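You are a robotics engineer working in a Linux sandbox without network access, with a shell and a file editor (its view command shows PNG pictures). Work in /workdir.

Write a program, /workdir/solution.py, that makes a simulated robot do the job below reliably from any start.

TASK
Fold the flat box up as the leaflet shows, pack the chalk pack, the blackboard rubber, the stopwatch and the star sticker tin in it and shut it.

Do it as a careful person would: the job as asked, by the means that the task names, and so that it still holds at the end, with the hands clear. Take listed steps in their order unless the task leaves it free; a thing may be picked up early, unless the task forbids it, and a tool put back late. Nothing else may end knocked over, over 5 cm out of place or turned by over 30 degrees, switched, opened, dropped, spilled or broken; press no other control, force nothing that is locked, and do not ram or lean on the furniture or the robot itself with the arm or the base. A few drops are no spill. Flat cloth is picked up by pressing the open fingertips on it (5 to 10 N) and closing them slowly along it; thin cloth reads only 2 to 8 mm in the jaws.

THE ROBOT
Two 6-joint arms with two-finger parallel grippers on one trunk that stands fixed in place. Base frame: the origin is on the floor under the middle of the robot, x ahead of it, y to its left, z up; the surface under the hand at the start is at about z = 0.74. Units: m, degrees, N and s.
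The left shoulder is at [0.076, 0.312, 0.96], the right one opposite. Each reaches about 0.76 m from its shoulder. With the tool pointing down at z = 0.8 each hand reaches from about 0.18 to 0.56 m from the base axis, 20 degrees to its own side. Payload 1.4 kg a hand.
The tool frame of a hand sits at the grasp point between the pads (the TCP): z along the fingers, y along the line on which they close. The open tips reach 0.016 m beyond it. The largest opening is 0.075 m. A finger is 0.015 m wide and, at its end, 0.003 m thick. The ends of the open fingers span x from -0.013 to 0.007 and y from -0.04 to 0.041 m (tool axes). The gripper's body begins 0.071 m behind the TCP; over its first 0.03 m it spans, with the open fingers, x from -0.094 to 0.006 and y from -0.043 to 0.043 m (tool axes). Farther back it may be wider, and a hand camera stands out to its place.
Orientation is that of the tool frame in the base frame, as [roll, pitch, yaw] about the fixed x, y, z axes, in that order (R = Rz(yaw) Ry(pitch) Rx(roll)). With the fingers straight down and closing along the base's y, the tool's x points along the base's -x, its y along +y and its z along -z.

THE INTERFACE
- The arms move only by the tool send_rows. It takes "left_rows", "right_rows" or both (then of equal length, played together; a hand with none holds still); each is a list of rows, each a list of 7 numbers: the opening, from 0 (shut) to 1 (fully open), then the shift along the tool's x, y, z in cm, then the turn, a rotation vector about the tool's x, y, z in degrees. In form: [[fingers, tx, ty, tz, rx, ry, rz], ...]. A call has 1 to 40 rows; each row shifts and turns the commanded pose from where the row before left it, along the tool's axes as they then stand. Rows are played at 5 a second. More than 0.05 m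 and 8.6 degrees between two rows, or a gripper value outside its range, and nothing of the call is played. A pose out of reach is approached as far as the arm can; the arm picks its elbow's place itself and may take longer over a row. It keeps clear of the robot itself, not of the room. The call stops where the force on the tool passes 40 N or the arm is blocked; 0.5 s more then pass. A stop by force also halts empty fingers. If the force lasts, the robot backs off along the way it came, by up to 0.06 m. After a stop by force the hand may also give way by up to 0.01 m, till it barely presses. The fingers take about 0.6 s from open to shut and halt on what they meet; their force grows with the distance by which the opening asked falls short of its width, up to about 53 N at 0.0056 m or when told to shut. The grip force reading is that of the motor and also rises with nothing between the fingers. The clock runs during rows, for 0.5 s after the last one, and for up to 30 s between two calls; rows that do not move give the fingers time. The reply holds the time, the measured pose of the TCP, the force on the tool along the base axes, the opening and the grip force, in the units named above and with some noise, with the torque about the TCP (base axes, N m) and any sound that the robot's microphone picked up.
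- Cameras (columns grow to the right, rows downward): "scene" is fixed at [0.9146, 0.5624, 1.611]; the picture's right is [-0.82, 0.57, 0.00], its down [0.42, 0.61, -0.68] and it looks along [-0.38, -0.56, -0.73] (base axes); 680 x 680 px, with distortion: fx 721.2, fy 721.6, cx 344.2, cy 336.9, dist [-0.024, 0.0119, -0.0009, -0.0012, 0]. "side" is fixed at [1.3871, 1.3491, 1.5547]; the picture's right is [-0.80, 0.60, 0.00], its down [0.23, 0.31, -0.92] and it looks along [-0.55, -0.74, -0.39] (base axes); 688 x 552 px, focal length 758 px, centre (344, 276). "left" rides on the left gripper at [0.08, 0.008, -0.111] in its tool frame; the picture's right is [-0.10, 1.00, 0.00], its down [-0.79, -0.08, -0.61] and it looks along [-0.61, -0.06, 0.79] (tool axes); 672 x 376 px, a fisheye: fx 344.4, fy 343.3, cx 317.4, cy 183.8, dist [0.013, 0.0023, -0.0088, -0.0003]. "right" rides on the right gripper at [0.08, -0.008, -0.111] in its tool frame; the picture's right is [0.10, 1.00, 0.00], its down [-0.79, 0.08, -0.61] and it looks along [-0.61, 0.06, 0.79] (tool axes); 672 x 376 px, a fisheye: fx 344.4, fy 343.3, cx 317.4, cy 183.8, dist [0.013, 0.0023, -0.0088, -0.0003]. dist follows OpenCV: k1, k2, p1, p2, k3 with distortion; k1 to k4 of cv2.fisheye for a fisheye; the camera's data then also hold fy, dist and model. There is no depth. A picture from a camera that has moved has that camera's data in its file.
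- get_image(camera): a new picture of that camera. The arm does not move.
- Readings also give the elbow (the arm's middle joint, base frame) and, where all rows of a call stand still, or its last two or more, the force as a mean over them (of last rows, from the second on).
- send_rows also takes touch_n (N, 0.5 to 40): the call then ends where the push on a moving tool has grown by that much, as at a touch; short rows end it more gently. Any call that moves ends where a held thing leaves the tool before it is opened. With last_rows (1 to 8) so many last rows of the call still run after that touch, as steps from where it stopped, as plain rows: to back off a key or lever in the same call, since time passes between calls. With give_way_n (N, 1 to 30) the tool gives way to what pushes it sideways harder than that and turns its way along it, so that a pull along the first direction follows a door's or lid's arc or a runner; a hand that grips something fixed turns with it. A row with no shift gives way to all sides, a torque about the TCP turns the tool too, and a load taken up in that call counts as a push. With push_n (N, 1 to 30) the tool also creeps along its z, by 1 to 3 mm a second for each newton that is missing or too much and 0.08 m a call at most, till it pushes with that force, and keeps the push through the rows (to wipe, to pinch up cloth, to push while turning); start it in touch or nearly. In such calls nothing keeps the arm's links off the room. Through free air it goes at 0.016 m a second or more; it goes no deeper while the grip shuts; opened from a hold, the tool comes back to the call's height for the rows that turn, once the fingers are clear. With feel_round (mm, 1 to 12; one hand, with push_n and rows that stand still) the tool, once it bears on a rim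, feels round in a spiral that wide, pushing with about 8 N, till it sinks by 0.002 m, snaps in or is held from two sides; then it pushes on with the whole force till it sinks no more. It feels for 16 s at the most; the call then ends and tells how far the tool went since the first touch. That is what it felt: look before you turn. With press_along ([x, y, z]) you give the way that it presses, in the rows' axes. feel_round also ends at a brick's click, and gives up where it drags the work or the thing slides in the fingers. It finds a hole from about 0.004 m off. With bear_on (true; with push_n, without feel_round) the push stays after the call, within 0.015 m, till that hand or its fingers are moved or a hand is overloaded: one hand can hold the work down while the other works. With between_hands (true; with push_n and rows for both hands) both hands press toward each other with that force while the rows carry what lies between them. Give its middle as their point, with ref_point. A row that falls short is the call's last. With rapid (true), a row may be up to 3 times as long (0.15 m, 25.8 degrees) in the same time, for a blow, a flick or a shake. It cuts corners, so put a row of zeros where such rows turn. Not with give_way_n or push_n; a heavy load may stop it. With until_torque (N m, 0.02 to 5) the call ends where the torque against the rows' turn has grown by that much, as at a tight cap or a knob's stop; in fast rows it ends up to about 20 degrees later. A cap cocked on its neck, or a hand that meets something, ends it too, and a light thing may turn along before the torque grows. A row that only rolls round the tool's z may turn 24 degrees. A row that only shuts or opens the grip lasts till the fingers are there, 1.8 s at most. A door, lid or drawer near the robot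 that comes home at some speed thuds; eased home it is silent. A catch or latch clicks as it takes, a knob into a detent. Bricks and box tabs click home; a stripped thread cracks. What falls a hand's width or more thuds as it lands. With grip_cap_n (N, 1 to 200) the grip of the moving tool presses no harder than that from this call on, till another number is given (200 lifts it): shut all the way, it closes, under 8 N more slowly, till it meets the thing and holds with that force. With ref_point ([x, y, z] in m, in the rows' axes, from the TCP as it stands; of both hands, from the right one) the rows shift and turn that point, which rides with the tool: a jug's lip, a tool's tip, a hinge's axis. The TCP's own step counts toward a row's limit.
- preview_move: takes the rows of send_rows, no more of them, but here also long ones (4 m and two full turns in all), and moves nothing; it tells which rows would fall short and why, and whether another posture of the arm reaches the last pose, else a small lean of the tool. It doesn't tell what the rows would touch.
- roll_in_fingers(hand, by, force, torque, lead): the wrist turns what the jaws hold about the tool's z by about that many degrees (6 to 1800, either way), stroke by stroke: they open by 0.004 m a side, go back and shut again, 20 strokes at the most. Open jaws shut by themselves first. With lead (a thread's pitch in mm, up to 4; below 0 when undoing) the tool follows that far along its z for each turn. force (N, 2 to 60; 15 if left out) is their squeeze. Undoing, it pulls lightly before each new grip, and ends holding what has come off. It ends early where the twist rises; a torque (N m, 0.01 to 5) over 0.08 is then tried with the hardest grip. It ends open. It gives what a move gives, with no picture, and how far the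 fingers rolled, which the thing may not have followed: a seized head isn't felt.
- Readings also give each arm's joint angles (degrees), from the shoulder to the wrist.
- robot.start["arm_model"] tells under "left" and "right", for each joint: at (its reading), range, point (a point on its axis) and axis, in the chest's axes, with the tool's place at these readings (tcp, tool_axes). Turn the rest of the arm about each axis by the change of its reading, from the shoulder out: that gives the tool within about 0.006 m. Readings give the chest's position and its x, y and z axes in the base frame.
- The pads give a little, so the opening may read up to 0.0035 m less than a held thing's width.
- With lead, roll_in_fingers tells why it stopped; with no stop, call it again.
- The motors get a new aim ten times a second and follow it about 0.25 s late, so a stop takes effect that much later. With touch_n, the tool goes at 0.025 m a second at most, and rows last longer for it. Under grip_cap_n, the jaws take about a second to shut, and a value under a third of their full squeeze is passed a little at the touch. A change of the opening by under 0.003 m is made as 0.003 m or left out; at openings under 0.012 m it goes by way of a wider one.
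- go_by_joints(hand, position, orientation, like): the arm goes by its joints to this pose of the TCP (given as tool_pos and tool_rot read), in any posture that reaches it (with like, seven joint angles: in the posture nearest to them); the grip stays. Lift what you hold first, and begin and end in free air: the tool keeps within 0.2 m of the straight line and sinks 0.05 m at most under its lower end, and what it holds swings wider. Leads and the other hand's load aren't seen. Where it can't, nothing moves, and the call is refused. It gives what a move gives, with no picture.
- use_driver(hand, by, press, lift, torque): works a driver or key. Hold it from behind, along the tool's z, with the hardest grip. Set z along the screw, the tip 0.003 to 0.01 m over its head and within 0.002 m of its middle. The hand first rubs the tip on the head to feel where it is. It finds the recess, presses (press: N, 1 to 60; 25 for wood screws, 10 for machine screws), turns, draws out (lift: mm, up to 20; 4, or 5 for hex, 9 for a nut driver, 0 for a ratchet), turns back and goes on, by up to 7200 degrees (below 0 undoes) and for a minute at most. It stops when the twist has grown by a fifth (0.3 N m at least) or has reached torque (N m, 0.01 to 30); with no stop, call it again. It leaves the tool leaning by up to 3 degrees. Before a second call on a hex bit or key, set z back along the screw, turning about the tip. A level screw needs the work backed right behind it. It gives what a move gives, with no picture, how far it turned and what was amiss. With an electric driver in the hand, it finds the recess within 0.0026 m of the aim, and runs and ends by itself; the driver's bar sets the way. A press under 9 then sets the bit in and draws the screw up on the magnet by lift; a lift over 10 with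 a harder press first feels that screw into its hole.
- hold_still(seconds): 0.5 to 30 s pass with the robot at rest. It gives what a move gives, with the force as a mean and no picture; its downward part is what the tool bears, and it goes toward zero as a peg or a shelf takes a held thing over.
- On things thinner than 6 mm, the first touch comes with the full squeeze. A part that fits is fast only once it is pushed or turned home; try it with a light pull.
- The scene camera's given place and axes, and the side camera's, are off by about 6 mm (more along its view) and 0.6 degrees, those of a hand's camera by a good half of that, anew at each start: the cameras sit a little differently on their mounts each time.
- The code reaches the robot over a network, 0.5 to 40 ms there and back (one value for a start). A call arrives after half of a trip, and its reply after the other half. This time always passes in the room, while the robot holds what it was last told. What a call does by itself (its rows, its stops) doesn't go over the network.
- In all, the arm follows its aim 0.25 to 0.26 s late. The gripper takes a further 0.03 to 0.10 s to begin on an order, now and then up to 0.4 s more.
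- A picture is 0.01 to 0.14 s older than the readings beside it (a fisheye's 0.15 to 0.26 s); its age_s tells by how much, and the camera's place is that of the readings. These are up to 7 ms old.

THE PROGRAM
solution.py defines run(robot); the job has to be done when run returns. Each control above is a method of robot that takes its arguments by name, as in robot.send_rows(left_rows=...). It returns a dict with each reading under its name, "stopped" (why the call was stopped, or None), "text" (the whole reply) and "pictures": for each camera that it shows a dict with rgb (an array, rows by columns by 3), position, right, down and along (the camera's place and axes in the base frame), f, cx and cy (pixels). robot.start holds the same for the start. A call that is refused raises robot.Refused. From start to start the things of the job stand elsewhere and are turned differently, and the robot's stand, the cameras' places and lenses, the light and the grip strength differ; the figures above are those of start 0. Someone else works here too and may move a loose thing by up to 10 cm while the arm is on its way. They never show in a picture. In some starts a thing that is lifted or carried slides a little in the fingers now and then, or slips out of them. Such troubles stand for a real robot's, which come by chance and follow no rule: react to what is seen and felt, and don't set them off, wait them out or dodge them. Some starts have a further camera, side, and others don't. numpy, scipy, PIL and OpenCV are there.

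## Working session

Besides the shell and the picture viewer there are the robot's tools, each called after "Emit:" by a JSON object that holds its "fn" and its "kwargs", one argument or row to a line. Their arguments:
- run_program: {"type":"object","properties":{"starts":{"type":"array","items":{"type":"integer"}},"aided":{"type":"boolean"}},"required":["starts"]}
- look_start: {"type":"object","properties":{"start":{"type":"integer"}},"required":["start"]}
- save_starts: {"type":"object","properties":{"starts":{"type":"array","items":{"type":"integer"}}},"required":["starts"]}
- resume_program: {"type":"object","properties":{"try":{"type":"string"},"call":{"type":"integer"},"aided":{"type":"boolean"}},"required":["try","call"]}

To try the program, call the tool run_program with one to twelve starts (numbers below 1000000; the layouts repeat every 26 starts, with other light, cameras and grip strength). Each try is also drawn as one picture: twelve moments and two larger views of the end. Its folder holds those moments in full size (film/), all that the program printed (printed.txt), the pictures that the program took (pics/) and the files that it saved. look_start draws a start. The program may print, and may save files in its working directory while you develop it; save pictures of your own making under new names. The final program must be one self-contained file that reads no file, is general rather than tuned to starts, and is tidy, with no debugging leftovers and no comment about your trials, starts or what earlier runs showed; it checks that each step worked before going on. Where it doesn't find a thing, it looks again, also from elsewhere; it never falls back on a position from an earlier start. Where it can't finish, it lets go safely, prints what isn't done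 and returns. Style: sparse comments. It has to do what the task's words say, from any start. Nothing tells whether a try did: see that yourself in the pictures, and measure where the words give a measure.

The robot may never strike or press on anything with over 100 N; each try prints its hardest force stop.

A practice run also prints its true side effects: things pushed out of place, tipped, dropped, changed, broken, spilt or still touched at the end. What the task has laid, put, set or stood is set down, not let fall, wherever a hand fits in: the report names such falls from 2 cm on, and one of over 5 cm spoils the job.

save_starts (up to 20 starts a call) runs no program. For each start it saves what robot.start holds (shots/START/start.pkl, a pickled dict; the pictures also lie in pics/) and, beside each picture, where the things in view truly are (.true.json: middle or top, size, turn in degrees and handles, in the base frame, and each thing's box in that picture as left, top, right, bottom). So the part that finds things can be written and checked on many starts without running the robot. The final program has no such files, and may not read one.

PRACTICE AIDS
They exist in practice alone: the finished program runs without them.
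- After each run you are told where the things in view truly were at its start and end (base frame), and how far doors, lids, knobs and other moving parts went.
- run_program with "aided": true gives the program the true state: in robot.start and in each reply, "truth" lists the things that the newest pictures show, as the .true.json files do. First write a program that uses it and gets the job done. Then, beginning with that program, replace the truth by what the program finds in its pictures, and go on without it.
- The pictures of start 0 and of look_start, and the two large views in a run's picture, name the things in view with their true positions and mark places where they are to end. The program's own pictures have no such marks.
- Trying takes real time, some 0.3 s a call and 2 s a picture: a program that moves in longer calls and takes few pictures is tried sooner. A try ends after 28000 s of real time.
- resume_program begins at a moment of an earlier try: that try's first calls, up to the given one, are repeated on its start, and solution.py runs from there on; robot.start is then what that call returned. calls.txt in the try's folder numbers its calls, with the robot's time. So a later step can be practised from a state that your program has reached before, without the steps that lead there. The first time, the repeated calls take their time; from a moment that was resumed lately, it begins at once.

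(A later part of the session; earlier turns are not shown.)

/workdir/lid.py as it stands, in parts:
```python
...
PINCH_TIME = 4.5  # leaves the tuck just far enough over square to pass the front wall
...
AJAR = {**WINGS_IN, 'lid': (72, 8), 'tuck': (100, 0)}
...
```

```bash
cd /workdir
cat core.py job.py; grep -n "" runs/106_start99/moves.txt | tail -90 | cut -c1-200
```

```text
import copy
import heapq
import re
from collections import Counter
from contextlib import suppress
from itertools import islice, product

import numpy as np
import cv2
from scipy import ndimage
from scipy.optimize import least_squares
from scipy.spatial.transform import Rotation

X, Y, Z = np.eye(3)
MM = 0.001


def turn(axis, degrees):
    return spin(np.asarray(axis, float) * np.radians(degrees))


def spin(v):
    return cv2.Rodrigues(np.asarray(v, float))[0]


def unspin(R):
    return Rotation.from_matrix(R).as_rotvec()


def unit(v):
    return v / np.linalg.norm(v, axis=-1, keepdims=True)


def heading(degrees):
    return np.array([np.cos(np.radians(degrees)), np.sin(np.radians(degrees)), 0])


def wrap(degrees, period=360):
    return (degrees + period / 2) % period - period / 2


def attitude(camera, lean=0, toward=0):
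    """Fingers down, camera side at one azimuth, then the wrist leaning toward another."""
    upright = np.column_stack([heading(camera), heading(camera - 90), -Z])
    return turn(heading(toward + 90), lean) @ upright


# ---------------------------------------------------------------- arm model

LOW = np.radians([-148, -88, 2, -88, 2, -118])
HIGH = np.radians([173, 118, 175, 88, 178, 118])
UPPER, FORE, CRANK = 0.264, np.hypot(0.245, 0.06), np.arctan2(0.06, 0.245)
STRAIGHTEST = np.radians(31)  # a straighter elbow makes the arm unsteady and its force reading wild
WRIST = np.array([0.044, 0, 0.1663])
STIFFNESS = np.array([80, 80, 80, 20, 12, 12.0])
BACKLASH = np.radians([0.2, 0.7, 0.5, 0.3, 0.35, 0.35])
TIP = np.array([0, 0, 0.0145])
SPAN = 0.075


def forward(side, q):
    """TCP, tool axes, and a point on and the axis of each joint; side is 1 for the left arm."""
    q = np.moveaxis(q, -1, 0)[..., None]
    out = X * np.cos(q[0]) - side * Y * np.sin(q[0])
    across = Y * np.cos(q[0]) + side * X * np.sin(q[0])

    def link(pitch):
        return out * np.cos(pitch) - Z * np.sin(pitch)

    base = 0 * out + [0.06, 0.3 * side, 0.96]
    shoulder = base + 0.02 * out
    elbow = shoulder + UPPER * link(q[1] - np.pi / 2)
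    knuckle = elbow + FORE * link(q[1] + q[2] - np.pi / 2 - CRANK)
    pitch = q[1] + q[2] + q[3] - np.pi / 2
    ahead, under = link(pitch), link(pitch + np.pi / 2)
    wrist = knuckle + 0.074 * ahead
    z = ahead * np.sin(q[4]) - side * across * np.cos(q[4])
    y = across * np.sin(q[4]) + side * ahead * np.cos(q[4])
    c, s = np.cos(q[5]), -side * np.sin(q[5])
    R = np.stack([c * under + s * y, c * y - s * under, z], -1)
    points = np.stack([base, shoulder, elbow, knuckle, wrist, wrist], -2)
    axes = np.stack([0 * out - side * Z, across, across, across, -side * under, -side * z], -2)
    return wrist + R @ WRIST, R, points, axes


def inverse(side, p, R):
    """Joint angles and the margin in degrees to the nearest limit, for any stack of poses."""
    d = p - R @ WRIST - [0.06, 0.3 * side, 0.96]
    azimuth = np.arctan2(d[..., 1], d[..., 0])
    out = np.stack([np.cos(azimuth), np.sin(azimuth), 0 * azimuth], -1)
    across = np.stack([-out[..., 1], out[..., 0], 0 * azimuth], -1)
    x, z = R[..., 0], R[..., 2]
    pitch = np.arctan2(-z[..., 2], (z * out).sum(-1))
    r = np.hypot(d[..., 0], d[..., 1]) - 0.02 - 0.074 * np.cos(pitch)
    h = d[..., 2] + 0.074 * np.sin(pitch)
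    cosine = (r * r + h * h - UPPER ** 2 - FORE ** 2) / (2 * UPPER * FORE)
    bend = np.arccos(np.clip(cosine, -1, 1))
    lift = np.arctan2(r, h) - np.arctan2(FORE * np.sin(bend), UPPER + FORE * np.cos(bend))
    under = -out * np.sin(pitch)[..., None] - Z * np.cos(pitch)[..., None]
    roll = np.arctan2((np.cross(z, under) * x).sum(-1), (under * x).sum(-1))
    q = np.stack([-side * azimuth, lift, bend + CRANK, pitch + np.pi / 2 - lift - bend - CRANK,
                  np.arccos(np.clip(-side * (z * across).sum(-1), -1, 1)), -side * roll], -1)
    margin = np.degrees(np.minimum(q - LOW, HIGH - q).min(-1))
    stretch = np.where(cosine < 1, np.degrees(bend) - 20, -20 - 200 * (cosine - 1))
    return q, np.minimum(margin, stretch)


def push_torques(side, q, point, force):
    _, _, points, axes = forward(side, q)
    return (np.cross(point[..., None, :] - points, force[..., None, :]) * axes).sum(-1)


def weight_torques(side, q):
    p, R, points, axes = forward(side, q)
    centres = np.concatenate([(points[..., 1:5, :] + points[..., 2:, :]) / 2, (p + R @ [-0.04, 0, -0.09])[..., None, :]], -2)
    levers = (np.cross(centres[..., None, :, :] - points[..., None, :], -Z) * axes[..., None, :]).sum(-1)
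    return np.triu(levers, -1) @ (9.81 * np.array([1.3, 1.0, 0.45, 0.4, 0.8]))


class GiveUp(Exception):
    pass


    """A step was cut short, or things were not as it took them to be."""


class Short(Again):
    """The robot would not go all the way."""


class Aim:
    """Where the tool's point `at` is to be, with the opening and the force to push with."""

    def __init__(self, p, R, width=0.0, force=(0, 0, 0), at=TIP):
        self.p, self.R, self.width = np.array(p, float), R, width
        self.force, self.at = np.array(force, float), np.array(at, float)

    @property
    def tcp(self):
        return self.p - self.R @ self.at

    def but(self, by=(0, 0, 0), **changes):
        fields = dict(vars(self), **changes)
        return Aim(**dict(fields, p=fields['p'] + np.asarray(by)))

    def toward(self, goal, step, degrees):
        start = self.tcp + self.R @ goal.at
        w = unspin(self.R.T @ goal.R)
        n = int(np.ceil(max(np.linalg.norm(goal.p - start) / step, np.degrees(np.linalg.norm(w)) / degrees,
                            np.linalg.norm(goal.force - self.force) / 6, 0.5)))
        return [Aim(start + (goal.p - start) * t, self.R @ spin(w * t), self.width + (goal.width - self.width) * t,
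                    self.force + (goal.force - self.force) * t, goal.at) for t in np.arange(1, n + 1) / n]


def camera_pose(picture):
    return np.array(picture['position']), np.column_stack([picture[k] for k in ('right', 'down', 'along')])


class Arm:
    def __init__(self, bot, name):
        self.bot, self.name = bot, name
        self.side = 1 if name == 'left' else -1
        self.busy, self.load = False, np.zeros((0, 3))  # the load's outline in the tool's axes
        self.wall = -0.49  # how far to the right the arm may go; more once the table is seen to go on there
        self.errors = np.zeros(18)  # joint offsets, the camera's shift and turn, the joints' sag per N m
        self.adopt(self.width)
        picture = bot.reply.get('pictures', {}).get(name)
        if picture:
            (p, R), (position, axes) = self.read_pose(), camera_pose(picture)
            self.mount = R.T @ (position - p), R.T @ axes

    def read(self, key):
        return np.array(self.bot.reply[f'{self.name}_{key}'])

    @property
    def width(self):
        return float(self.read('grip_width'))

    def read_pose(self):
        return self.read('tool_pos'), Rotation.from_euler('xyz', self.read('tool_rot'), degrees=True).as_matrix()

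    def joints(self):
        return inverse(self.side, *self.read_pose())[0]

    def offsets(self, q):
        return self.errors[:6] + self.errors[12:] * weight_torques(self.side, q)

    def pose(self):
        q = self.joints()
        return forward(self.side, q + self.offsets(q))[:2]

    def joints_of(self, camera):
        R = camera[1] @ self.mount[1].T
        return inverse(self.side, camera[0] - R @ self.mount[0], R)[0]

    def mounted(self, errors):
        return self.mount[0] + errors[6:9], spin(errors[9:12]) @ self.mount[1]

    def camera(self, q, errors):
        p, R = forward(self.side, q + errors[:6] + errors[12:] * weight_torques(self.side, q))[:2]
        position, axes = self.mounted(errors)
        return p + R @ position, R @ axes

    def tip(self, at=TIP):
        p, R = self.pose()
        return p + R @ at

    def adopt(self, width):
        """Take the measured pose as the commanded one, as the robot does after a stop."""
        self.q, self.slack, self.bias = self.joints(), np.zeros(6), np.zeros(6)
        self.command = self.read_pose()
        self.aim = Aim(self.tip(), self.pose()[1], width)

    def motor_joints(self, q):
        return q - self.offsets(q - self.errors[:6])

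    def command_for(self, aim):
        true = inverse(self.side, aim.tcp, aim.R)[0]
        q = self.motor_joints(true)
        self.slack = np.clip(self.slack + (q - self.q) / np.radians(0.25), -1, 1)
        self.q, self.aim = q, aim
        torques = push_torques(self.side, true, aim.p, aim.force)
        q = q + self.slack * BACKLASH + self.bias + torques / STIFFNESS
        q += max(STRAIGHTEST - q[2], 0) * np.array([0, -0.49, 1, -0.51, 0, 0])
        return forward(self.side, q + np.clip(np.clip(q, LOW + 0.025, HIGH - 0.025) - q, -0.2, 0.2))[:2]

    def trace(self, aims, step, degrees):
        path = [self.aim]
        for aim in aims:
            path += path[-1].toward(aim, step, degrees)
        return path[1:]

    def move(self, *aims, **options):
        self.bot.move({self: aims}, **options)

    def insist(self, most):
        """Lean against whatever holds the soft joints back, by up to `most` N."""
        cap = most * np.array([0.5, 0.5, 0.4, 0.25, 0.18, 0.06]) / STIFFNESS
        self.bias = np.clip(self.bias + 0.7 * (self.q - self.joints()), -cap, cap)

    def follow(self, *aims, stride=2, most=8, **options):
        for i in range(0, len(aims), stride):
            self.move(*aims[i:i + stride], **options)
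            self.insist(most)

    def settle(self, within=0.005):
        """Nudge a free hand to its aim; friction stops it short."""
        for _ in range(2):
            if np.linalg.norm(self.tip(self.aim.at) - self.aim.p) > within and not self.aim.force.any():
                self.insist(5)
                self.move(self.aim)
        self.relax()

    def relax(self):
        self.bias = np.zeros(6)


class Bot:
    def __init__(self, robot):
        self.robot, self.reply, self.clicks = robot, robot.start, 0
        self.left, self.right = Arm(self, 'left'), Arm(self, 'right')

    def call(self, control, **arguments):
        reply = getattr(self.robot, control)(**arguments)
        self.clicks += ' '.join(re.findall('heard.*', reply['text'])).count('click')
        if 'left_tool_pos' in reply:
            self.reply = reply
        return reply

    def wait(self, seconds):
        while seconds >= 0.5:
            self.call('hold_still', seconds=float(min(seconds, 30)))
            seconds -= 30

    def rows(self, paths):
        """Per row, each arm's numbers and the state that they leave it in."""
        rows = []
        for i in range(max(map(len, paths.values()))):
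            goals = {arm: arm.command_for(path[min(i, len(path) - 1)]) for arm, path in paths.items()}
            steps = {arm: (p - arm.command[0], unspin(arm.command[1].T @ R)) for arm, (p, R) in goals.items()}
            n = int(np.ceil(max(max(np.linalg.norm(d) / 0.048, np.linalg.norm(w) / 0.145, 1) for d, w in steps.values())))
            for _ in range(n):
                rows.append({})
                for arm, (d, w) in steps.items():
                    p, R = arm.command
                    grip = float(np.clip(arm.aim.width / SPAN, 0, 1))
                    arm.command = p + d / n, R @ spin(w / n)
                    rows[-1][arm] = [grip, *(100 * R.T @ d / n).tolist(), *np.degrees(w / n).tolist()], dict(vars(arm))
        return rows

    def move(self, aims, step=0.02, degrees=6, persist=0, **options):
        """Play the paths together, as far as they are in reach; `persist` times, go on after a stop."""
        def named(rows):
            return {f'{arm.name}_rows': [row[arm][0] for row in rows] for arm in aims}

        played = {arm: (None, dict(vars(arm))) for arm in aims}
        rows = self.rows({arm: arm.trace(path, step, degrees) for arm, path in aims.items()})
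        for i in range(0, len(rows), 40):
            part = rows[i:i + 40]
            text = self.call('preview_move', **named(part))['text']
            short = [int(n) for n in re.findall(r'fall short\D*(\d+)', text)]
            part = part[:max(min(short) - 1, 0)] if short else part
            if part:
                played = part[-1]
                stopped = self.call('send_rows', **named(part), **options)['stopped']
                if stopped:
                    goals = {arm: [arm.aim] for arm in (self.left, self.right) if arm.busy or arm in aims}
                    for arm in self.left, self.right:
                        arm.adopt((played[arm][1]['aim'] if arm in aims else arm.aim).width)
                    if persist:
                        return self.move(goals, step, degrees, persist - 1, **options)
                    raise Again(stopped)
            if short:
                for arm in aims:
                    vars(arm).update(played[arm][1])
                raise Short(text)


# ---------------------------------------------------------------- choosing moves

HOVER = 0.06 * Z


def natural(arm, p, lean=0, twist=0):
    """The camera and the lean toward the arm's own base."""
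    inward = np.degrees(np.arctan2(0.3 * arm.side - p[1], 0.06 - p[0]))
    return attitude(inward + twist, lean, inward)


def lean_of(aim):
    return np.degrees(np.arccos(np.clip(-aim.R[2, 2], -1, 1)))


def margins(arm, paths, obstacles=(), other=None):
    """The least room along each of some equally long paths."""
    sweep = Sweep(arm, [aim for path in paths for aim in path])
    room = np.min([sweep.room] + [sweep.gap_from(thing) for thing in obstacles], 0)
    if other:
        room = np.minimum(room, sweep.gap_to(other))
    return room.reshape(len(paths), -1).min(1)


def about(aim, p, axis, degrees):
    Q = turn(axis, degrees)
    return aim.but(p=p + Q @ (aim.p - p), R=Q @ aim.R)


def carried(aim, old, new):
    Q = turn(Z, new.yaw - old.yaw)
    return aim.but(p=new.origin + Q @ (aim.p - old.origin), R=Q @ aim.R)


def between(old, new, share):
    return old.at(old.origin + (new.origin - old.origin) * share, old.yaw + wrap(new.yaw - old.yaw) * share)


def folded_to(box, outcome):
    return box.folded({name: angle for name, (angle, _) in outcome.items()})


def slack(aim):
    return aim.but(force=np.zeros(3))


def backed(aim, distance, **changes):
    return slack(aim).but(-distance * aim.R[:, 2], **changes)


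def widths(aim, *mm):
    return [aim.but(width=w * MM) for w in mm]


# ---------------------------------------------------------------- looking


class Station:
    """The robot with what it knows of the box, the table and the tray."""

    def __init__(self, robot):
        self.bot = Bot(robot)
        self.arms = self.left, self.right = self.bot.left, self.bot.right
        self.box = Box([0.4, -0.1, TABLE], -120)
        self.cameras = {name: Camera() for name in ('scene', 'left', 'right')}
        self.scene = self.cameras['scene'].view(robot.start['pictures']['scene'])
        self.lenses = {arm: View(robot.start['pictures'][arm.name]) for arm in self.arms}
< truncated lines 387-476 >
..., 2))
            if Fix(views[-1].moved(), box).good:
                self.box, self.tray = box, TRAY.at((0.5, 0.1, TABLE), 0).found(views, 0.55)[0]
                self.chart(views)
                return views
        raise GiveUp('the flat box is nowhere to be seen')

    def tour(self, arm, count=9):
        """Picture the flat blank from postures that differ as much as they can."""
        aims = self.viewpoints(arm, edge_points(self.box))
        joints = np.array([inverse(arm.side, aim.tcp, aim.R)[0] for aim in aims]) * [2, 1.5, 1.5, 1, 1.3, 0.6]
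        chosen = [0] if aims else []
        while len(chosen) < min(count, len(aims)):
            chosen.append(np.linalg.norm(joints[:, None] - joints[chosen], axis=-1).min(1).argmax())
        fixes = []
        while chosen:
            nearest = min(chosen, key=lambda i: np.abs(inverse(arm.side, aims[i].tcp, aims[i].R)[0] - arm.q).max())
            chosen.remove(nearest)
            with suppress(Again):
                self.go({arm: aims[nearest]})
                view = self.hand_view(arm)
                fixes.append((view.joints, Fix(view, self.box)))
        self.stand_aside(edge_points(self.box), [arm])
        return fixes

    def survey(self):
        """Find the blank, and use it to learn where the hands and the cameras really are."""
        given = self.scene.pose
        for _ in range(3):
            self.scene.pose = given
            views = self.find_blank()
            fixes = {arm: self.tour(arm) for arm in self.arms}
            scene = self.scene_view()
            now = search(scene, search_roughly(scene, self.box, 0.12, range(-20, 21, 2)), 0.03, range(-4, 5, 2))[1]
            before = search(views[1], self.box, 0.03, range(-4, 5, 2))[1]
            good = min(sum(fix.good for _, fix in own) for own in fixes.values())
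            if np.linalg.norm(now.origin - before.origin) > 0.007 or good < 5:
                continue
            self.box = calibrate(self.box, Fix(scene, now), fixes)
            for arm, own in fixes.items():
                arm.aim = Aim(arm.tip(), arm.pose()[1], SPAN)
                for q, fix in own:
                    fix.view.pose = arm.camera(q, arm.errors)
                    views.append(fix.view)
            Q = turn(Z, self.box.yaw - now.yaw)
            scene.pose = self.box.origin + Q @ (given[0] - now.origin), Q @ given[1]
            resect(scene, self.box, SCENE_DOUBT, (8, 5, 3, 3))
            views[0].pose = views[1].pose = scene.pose
            self.scene, self.tray = scene, self.tray.found(views + [scene], 0.15)[0]
            self.chart(views + [scene])
            return
        raise GiveUp('the cameras could not be squared with the flat box')

    def box_view(self, arm=None):
        view = self.hand_view(arm) if arm else self.scene_view()
        balls = np.concatenate([arm_balls(own.side, own.joints(), np.array(own.width)) for own in self.arms])
        return view.hidden_by(balls, np.tile(RADII, 2) + 0.025)

    def glance(self):
        return [self.box_view()] + [self.box_view(arm) for arm in self.arms
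                                    if self.in_sight(arm, [arm.aim], edge_points(self.box))[0] > 20]

    def expect(self, *outcomes):
        """The outcomes, the likeliest first. Each has an angle and a doubt for some folds, the chief one first."""
        self.outcomes = outcomes
        self.box = folded_to(self.box, outcomes[0])

    def fit(self, views, place):
        """The outcome that fits best: the share of its edges that were found, the box, and what is still vague."""
        fits = []
        for rank, folds in enumerate(self.outcomes):
            doubts = {name: doubt for name, (_, doubt) in folds.items() if doubt}
            box, score, share, spread = track(views, folded_to(place, folds), doubts)
            vague = [name for i, name in enumerate(doubts) if spread[name] > (12 if i else max(3, doubts[name] / 8))]
            fits.append((score - 2 * rank, share, box, vague if spread['place'] < 2 else NAMES))
        best, share, box, vague = max(fits, key=lambda fit: fit[0])
        rivals = [rival for score, _, rival, _ in fits if score > best - 6]
        disputed = [name for name in NAMES if any(abs(rival.angles[name] - box.angles[name]) > 20 for rival in rivals)]
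        return share, box, vague + disputed

    def refind(self, view, radius):
        """Search one view for a box that isn't where it was; its lid may have been bent as well."""
        bent = {name: (self.box.angles[name], 12) for name in family('back') if self.box.angles[name]}
        self.outcomes = [folds | bent | folds for folds in self.outcomes]
        turns = min(round(300 * radius), 180)
        return self.fit([view], search(view, self.box, radius, range(-turns, turns, 2))[1])

    def look(self):
        """Find the box and its doubtful folds anew, from elsewhere if need be."""
        views, closer = self.glance(), 0
        for attempt in range(9):
            share, box, vague = self.fit(views, self.box)
            if share < 0.6 and attempt:
                share, box, _ = self.refind(views[-1], 0.11 + 0.04 * attempt)
                views, vague, closer = views[-1:], NAMES, 0
            self.hazards = [Grown(folded_to(self.box, folds), 0.06) for folds in self.outcomes if share < 0.6 and attempt]
            if share > 0.6:
                self.box = box
                if not vague or closer == 2:
                    self.outcomes = [{}]
                    return
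            with suppress(Again):
                if attempt == 0 or share < 0.6 and attempt % 3 == 0:
                    self.stand_aside(edge_points(self.box))
                    views = views[1:] + [self.box_view()]
                else:
                    arm, closer = self.arms[attempt % 2], closer + 1
                    for aim in self.viewpoints(arm, edge_points(self.box, vague), 0.08 if share > 0.6 else 0.19)[:1]:
                        self.go({arm: aim})
                        views.append(self.box_view(arm))
        raise GiveUp('the box is out of sight')

    def approach(self, goals, *more):
        """Go to where a step begins, and make sure that the box has stayed where it was."""
        self.go(goals, *more)
        self.confirm(goals, *more)

    def confirm(self, goals, *more):
        arm = max(goals, key=lambda arm: self.in_sight(arm, [arm.aim], edge_points(self.box))[0])
        edges = Edges(self.box_view(arm), self.box).match(4)
        if edges.found.sum() < 0.55 * edges.seen.sum() + 4:
            before = self.box
            self.look()
            if np.abs(before.local(self.box.point((0, 100, 0))) - [0, 100, 0]).max() > 3 or abs(before.yaw - self.box.yaw) > 1.5:
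                raise Again('the box has moved')
            self.go(goals, *more)
179:  . #966 d(2,10)-1 |l (-38,-31,31) F(-1,-3,1) w48
180:  . #968 d(2,10)-1 |l (-37,-32,14) F(1,3,4) w48
181:  . #970 d(2,10)-1 |l (-38,-29,40) F(0,-1,-2) w57
182:  . #972 d(2,10)-1 |l (-37,-29,81) F(-1,-1,-3) w57
183:  look v3 s0.81 (351,-100,-113) #977 t1378 d(2,10)-1
184:shutting the lid at (351,-100,247)
185:    right 20 19 -20
186:    right 20 19 -20
187:  . #979 d(2,10)-1 Rw=70 |l (-28,-111,203) F(3,4,2) w0
188:  . #981 d(2,10)-1 Rw=70 |l (-26,-114,67) F(1,0,2) w0
189:  . #983 d(2,10)-1 Rw=70 |r (100,252,135) F(0,-4,0) w60
190:  . #987 d(2,10)-1 Rw=70 |l (-1,-97,22) F(-3,-3,2) w0 |r (67,261,68) F(-1,3,1) w60
191:  . #989 d(3,6)-2 lid=38 tk=94 |r (69,16,131) F(0,4,1) w60
192:  . #990 d(3,6)-2 lid=39 tk=94 |r (69,15,131) F(0,4,0) w60
193:  . #992 d(3,6)-2 tk=94 |r (68,43,146) F(1,-3,-1) w60
194:  . #994 d(3,6)-2 lid=29 tk=94 |l (-19,-106,56) F(4,4,-3) w0 |r (68,43,146) F(1,-3,0) w60
195:  . #996 d(3,6)-2 B=85 lid=29 tk=94 |l (-188,-107,204) F(1,2,-1) w0 |r (68,43,146) F(1,-3,0) w60
196:  . #998 d(3,6)-2 B=85 lid=29 tk=94 |l (-147,20,156) F(-1,-12,-3) w0 |r (68,43,146) F(1,-4,0) w60
197:  . #1000 d(2,6)-2 B=85 lid=29 tk=94 Lw=75 |l (-110,19,145) F(-3,-11,-4) w0 |r (69,44,147) F(-1,4,0) w51
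198:  . #1002 d(5,5)-3 B=85 lid=29 tk=94 Lw=91 Rw=95 |l (-96,18,145) F(-2,6,1) w0 |r (69,42,146) F(3,5,-1) w43
199:  . #1004 d(7,2)-5 B=89 lid=29 tk=94 Lw=92 Rw=96 |l (-96,4,136) F(-2,7,3) w0 |r (70,28,140) F(2,4,1) w43
200:  . #1006 d(6,2)-5 lid=34 tk=94 Lw=91 Rw=98 |l (-96,-7,128) F(-1,9,2) w0 |r (68,18,132) F(3,7,2) w44
201:  . #1008 d(7,1)-6 tk=94 Lw=91 Rw=99 |l (-96,-17,117) F(-2,6,2) w0 |r (68,11,124) F(1,4,0) w47
202:  . #1010 d(7,1)-6 lid=45 tk=94 Lw=90 Rw=101 |l (-97,-25,107) F(-2,8,3) w0 |r (67,6,116) F(3,3,2) w48
203:  . #1012 d(7,1)-6 lid=50 tk=94 Lw=89 Rw=104 |l (-98,-33,96) F(-2,7,0) w0 |r (66,1,109) F(3,4,3) w48
204:  . #1014 d(7,1)-6 lid=60 tk=94 Lw=93 Rw=103 |l (-97,-32,84) F(-3,6,-2) w0 |r (65,-7,95) F(4,0,7) w51
205:  . #1016 d(7,1)-7 B=90 lid=67 tk=94 Lw=88 Rw=88 |l (-157,-25,105) F(1,0,-3) w0 |r (66,-10,84) F(1,-2,2) w52
206:  . #1018 d(7,1)-7 lid=73 tk=94 |r (66,-13,75) F(-1,1,4) w51
207:  . #1020 d(7,1)-7 lid=74 tk=94 |r (67,-14,73) F(2,1,13) w51
208:  . #1022 d(7,1)-7 lid=74 tk=94 |r (67,-14,71)e(-1,5,11) F(5,3,26) w51
209:  . #1024 d(7,1)-7 B=86 lid=80 tk=88 |r (69,-13,65)e(1,7,17) F(8,-2,37) w51
210:  . #1025 d(6,1)-6 B=86 lid=80 tk=88 |r (69,-14,65)e(1,6,17) F(8,0,36) w51
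211:  . #1027 d(6,1)-6 B=86 lid=80 tk=88 |r (68,-20,120) F(1,2,-2) w51
212:  look v3 s0.54 (344,-96,-118) #1032 t1446 d(7,9)-1 B=89/86 lid=77/80 tk=99/88 Lw=88/88 Rw=88/88
213:  . #1034 d(7,9)-1 tk=88 |r (96,5,135) F(1,0,-2) w51
214:  . #1038 d(7,9)-1 lid=80 tk=88 |r (77,-16,77) F(6,2,12) w51
215:  . #1040 d(7,9)-1 lid=80 tk=88 |r (78,-16,76) F(8,3,22) w51
216:  . #1042 d(7,9)-1 lid=80 tk=87 |r (80,-19,72)e(12,1,12) F(9,3,31) w51
217:  . #1044 d(7,9)-1 lid=80 tk=88 |r (77,-17,77)e(9,3,28) F(2,0,5) w51 STOP 3 (right hand): the force on the tool passed 
218:  . #1046 d(6,9)-1 lid=80 tk=88 |r (77,-17,77)e(9,2,28) F(1,1,5) w51 STOP 7 (right hand): the force on the tool passed 
219:    stopped in row 7 (right hand): the force on the tool passed its limit at 46 N (the readings are from after the stop); the commanded pose is now the measured one
220:  . #1048 d(6,9)-2 B=86 lid=80 tk=88 |l (-166,-31,150) F(1,-2,-2) w12
221:  . #1050 d(6,9)-2 B=86 lid=80 tk=88 |l (-166,-34,167) F(1,0,-2) w75
222:  . #1052 d(7,8)-2 B=86 lid=80 tk=88 |r (111,-13,110) F(-1,0,-2) w63
223:  . #1054 d(7,8)-2 B=86 lid=80 tk=88 |r (112,-16,125) F(0,0,-2) w75
224:  . #1061 d(7,8)-2 F=90 B=86 lid=80 tk=88 T95 |l (-460,-251,205) F(-3,4,2) w75
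225:  . #1063 d(7,8)-2 F=90 B=86 lid=80 tk=88 T95 |r (148,98,199) F(1,-4,-2) w75
226:  look v3 s0.48 (342,-99,-118) #1064 t1479 d(3,8)-2 F=85/90 B=90/86 lid=75/80 tk=98/88 Lw=88/88 Rw=88/88
227:  . #1066 d(3,8)-2 F=90 B=86 lid=80 tk=88 T95 |r (100,2,128) F(0,1,1) w52
228:  . #1070 d(3,8)-2 F=89 B=86 lid=80 tk=88 T95 |r (78,-18,76) F(3,3,18) w52
229:  . #1072 d(3,8)-2 F=89 B=86 lid=80 tk=88 T95 |r (78,-18,75) F(7,3,28) w52
230:  . #1074 d(3,8)-2 F=89 B=86 lid=80 tk=87 T95 |r (81,-21,71)e(13,-1,11) F(13,2,37) w52
231:  . #1076 d(4,7)-2 F=89 B=86 lid=80 tk=88 T95 |r (78,-20,78)e(10,0,29) F(1,-1,4) w52 STOP 2 (right hand): the force on the tool passed 
232:  . #1078 d(4,6)-3 F=89 B=86 lid=80 tk=88 T95 |r (78,-23,78)e(10,-3,29) F(0,0,4) w52 STOP 7 (right hand): the force on the tool passed 
233:    stopped in row 7 (right hand): the force on the tool passed its limit at 47 N (the readings are from after the stop); the commanded pose is now the measured one
234:  . #1080 d(4,6)-3 F=89 B=86 lid=80 tk=88 T95 |r (113,-16,111) F(-1,-1,-3) w64
235:  . #1082 d(4,6)-3 F=89 B=86 lid=80 tk=88 T95 |r (114,-17,125) F(0,0,-2) w75
236:  look v2 s0.52 (339,-100,-119) #1085 t1500 d(1,8)-2 F=85/89 B=89/86 lid=77/80 tk=101/88 Lw=88/88 Rw=88/88
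237:  . #1087 d(1,8)-2 F=89 B=86 tk=88 T95 |r (100,5,124) F(3,-4,0) w52
238:  . #1091 d(1,8)-2 F=89 B=86 lid=80 tk=88 T95 |r (78,-13,75) F(3,3,18) w52
239:  . #1093 d(1,8)-2 F=89 B=86 lid=80 tk=87 T95 |r (79,-14,73) F(8,3,27) w52
240:  . #1095 d(1,8)-1 F=89 B=86 lid=80 tk=87 T95 |r (81,-16,70)e(13,3,10) F(11,2,38) w52
241:  . #1097 d(1,8)-1 F=89 B=86 lid=80 tk=88 T95 |r (78,-14,76)e(10,6,27) F(2,0,6) w52 STOP 2 (right hand): the force on the tool passed 
242:  . #1099 d(1,8)-2 F=89 B=86 lid=80 tk=88 T95 |r (78,-14,76)e(10,6,27) F(2,1,7) w52 STOP 7 (right hand): the force on the tool passed 
243:    stopped in row 7 (right hand): the force on the tool passed its limit at 46 N (the readings are from after the stop); the commanded pose is now the measured one
244:  . #1101 d(2,8)-2 F=89 B=86 lid=80 tk=88 T95 |r (113,-11,110) F(0,-1,-2) w64
245:  . #1103 d(2,8)-2 F=89 B=86 lid=80 tk=88 T95 |r (114,-15,125) F(2,0,-2) w75
246:  look v2 s0.52 (338,-102,-119) #1106 t1518 d(0,8)-2 F=84/89 B=90/86 lid=77/80 tk=100/88 Lw=88/88 Rw=88/88
247:  . #1108 d(0,8)-2 F=89 B=86 tk=88 T95 |r (99,0,125) F(3,-1,1) w52
248:  . #1112 d(0,8)-2 F=89 B=86 lid=80 tk=87 T95 |r (77,-18,77) F(3,2,16) w52
249:  . #1114 d(0,8)-2 F=89 B=86 lid=80 tk=87 T95 |r (78,-19,74) F(10,2,26) w52
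250:  . #1116 d(0,8)-2 F=89 B=86 lid=80 tk=88 T95 |r (77,-19,77)e(9,1,18) F(2,1,6) w52 STOP 3 (right hand): the force on the tool passed 
251:  . #1118 d(0,8)-1 F=89 B=86 lid=80 tk=87 T95 |r (80,-21,71)e(12,-2,11) F(12,2,37) w52
252:  . #1120 d(0,7)-1 F=89 B=86 lid=80 tk=87 T95 |r (77,-20,78)e(9,0,29) F(2,0,5) w52 STOP 2 (right hand): the force on the tool passed 
253:  . #1122 d(1,6)-2 F=89 B=86 lid=80 tk=87 T95 |r (77,-23,78)e(9,-3,29) F(1,1,3) w52 STOP 7 (right hand): the force on the tool passed 
254:    stopped in row 7 (right hand): the force on the tool passed its limit at 47 N (the readings are from after the stop); the commanded pose is now the measured one
255:  . #1124 d(-3,5)-2 F=89 B=86 lid=80 tk=87 T95 |r (112,-16,112) F(-1,1,-2) w64
256:  . #1126 d(-3,5)-2 F=89 B=86 lid=80 tk=87 T95 |r (112,-17,127) F(0,0,-2) w75
257:  look v2 s0.45 (338,-98,-120) #1129 t1538 d(0,8)-1 F=84/89 B=90/86 lid=77/80 tk=100/87 Lw=88/88 Rw=88/88
258:  . #1131 d(0,8)-1 F=89 B=86 lid=80 tk=87 T95 |r (98,2,126) F(4,-1,0) w52
259:  . #1135 d(0,8)-1 F=89 B=86 lid=80 tk=87 T95 |r (79,-15,76) F(4,3,18) w52
260:  . #1137 d(0,8)-1 F=89 B=86 lid=80 tk=87 T95 |r (80,-16,72) F(8,3,27) w52
261:  . #1139 d(0,8)-1 F=89 B=86 lid=80 tk=87 T95 |r (78,-15,76)e(10,4,17) F(2,0,6) w52 STOP 3 (right hand): the force on the tool passed 
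262:  . #1141 d(0,8)-1 F=89 B=86 lid=80 tk=87 T95 |r (78,-15,76)e(10,4,17) F(2,0,6) w52 STOP 6 (right hand): the force on the tool passed 
263:    stopped in row 6 (right hand): the force on the tool passed its limit at 41 N (the readings are from after the stop); the commanded pose is now the measured one
264:  . #1143 d(-1,7)-2 F=89 B=86 lid=80 tk=87 T95 |r (113,-12,112) F(0,-2,-4) w64
265:  . #1145 d(-1,7)-2 F=89 B=86 lid=80 tk=87 T95 |r (115,-15,128) F(1,0,-2) w75
266:  look v2 s0.48 (338,-96,-120) #1148 t1555 d(0,7)-1 F=83/89 B=90/86 lid=77/80 tk=100/87 Lw=88/88 Rw=88/88
267:GiveUp('shutting the lid')
268:real s 688 cpu 64  lw:c sst:cs! ps:! sl:!!!!!
```

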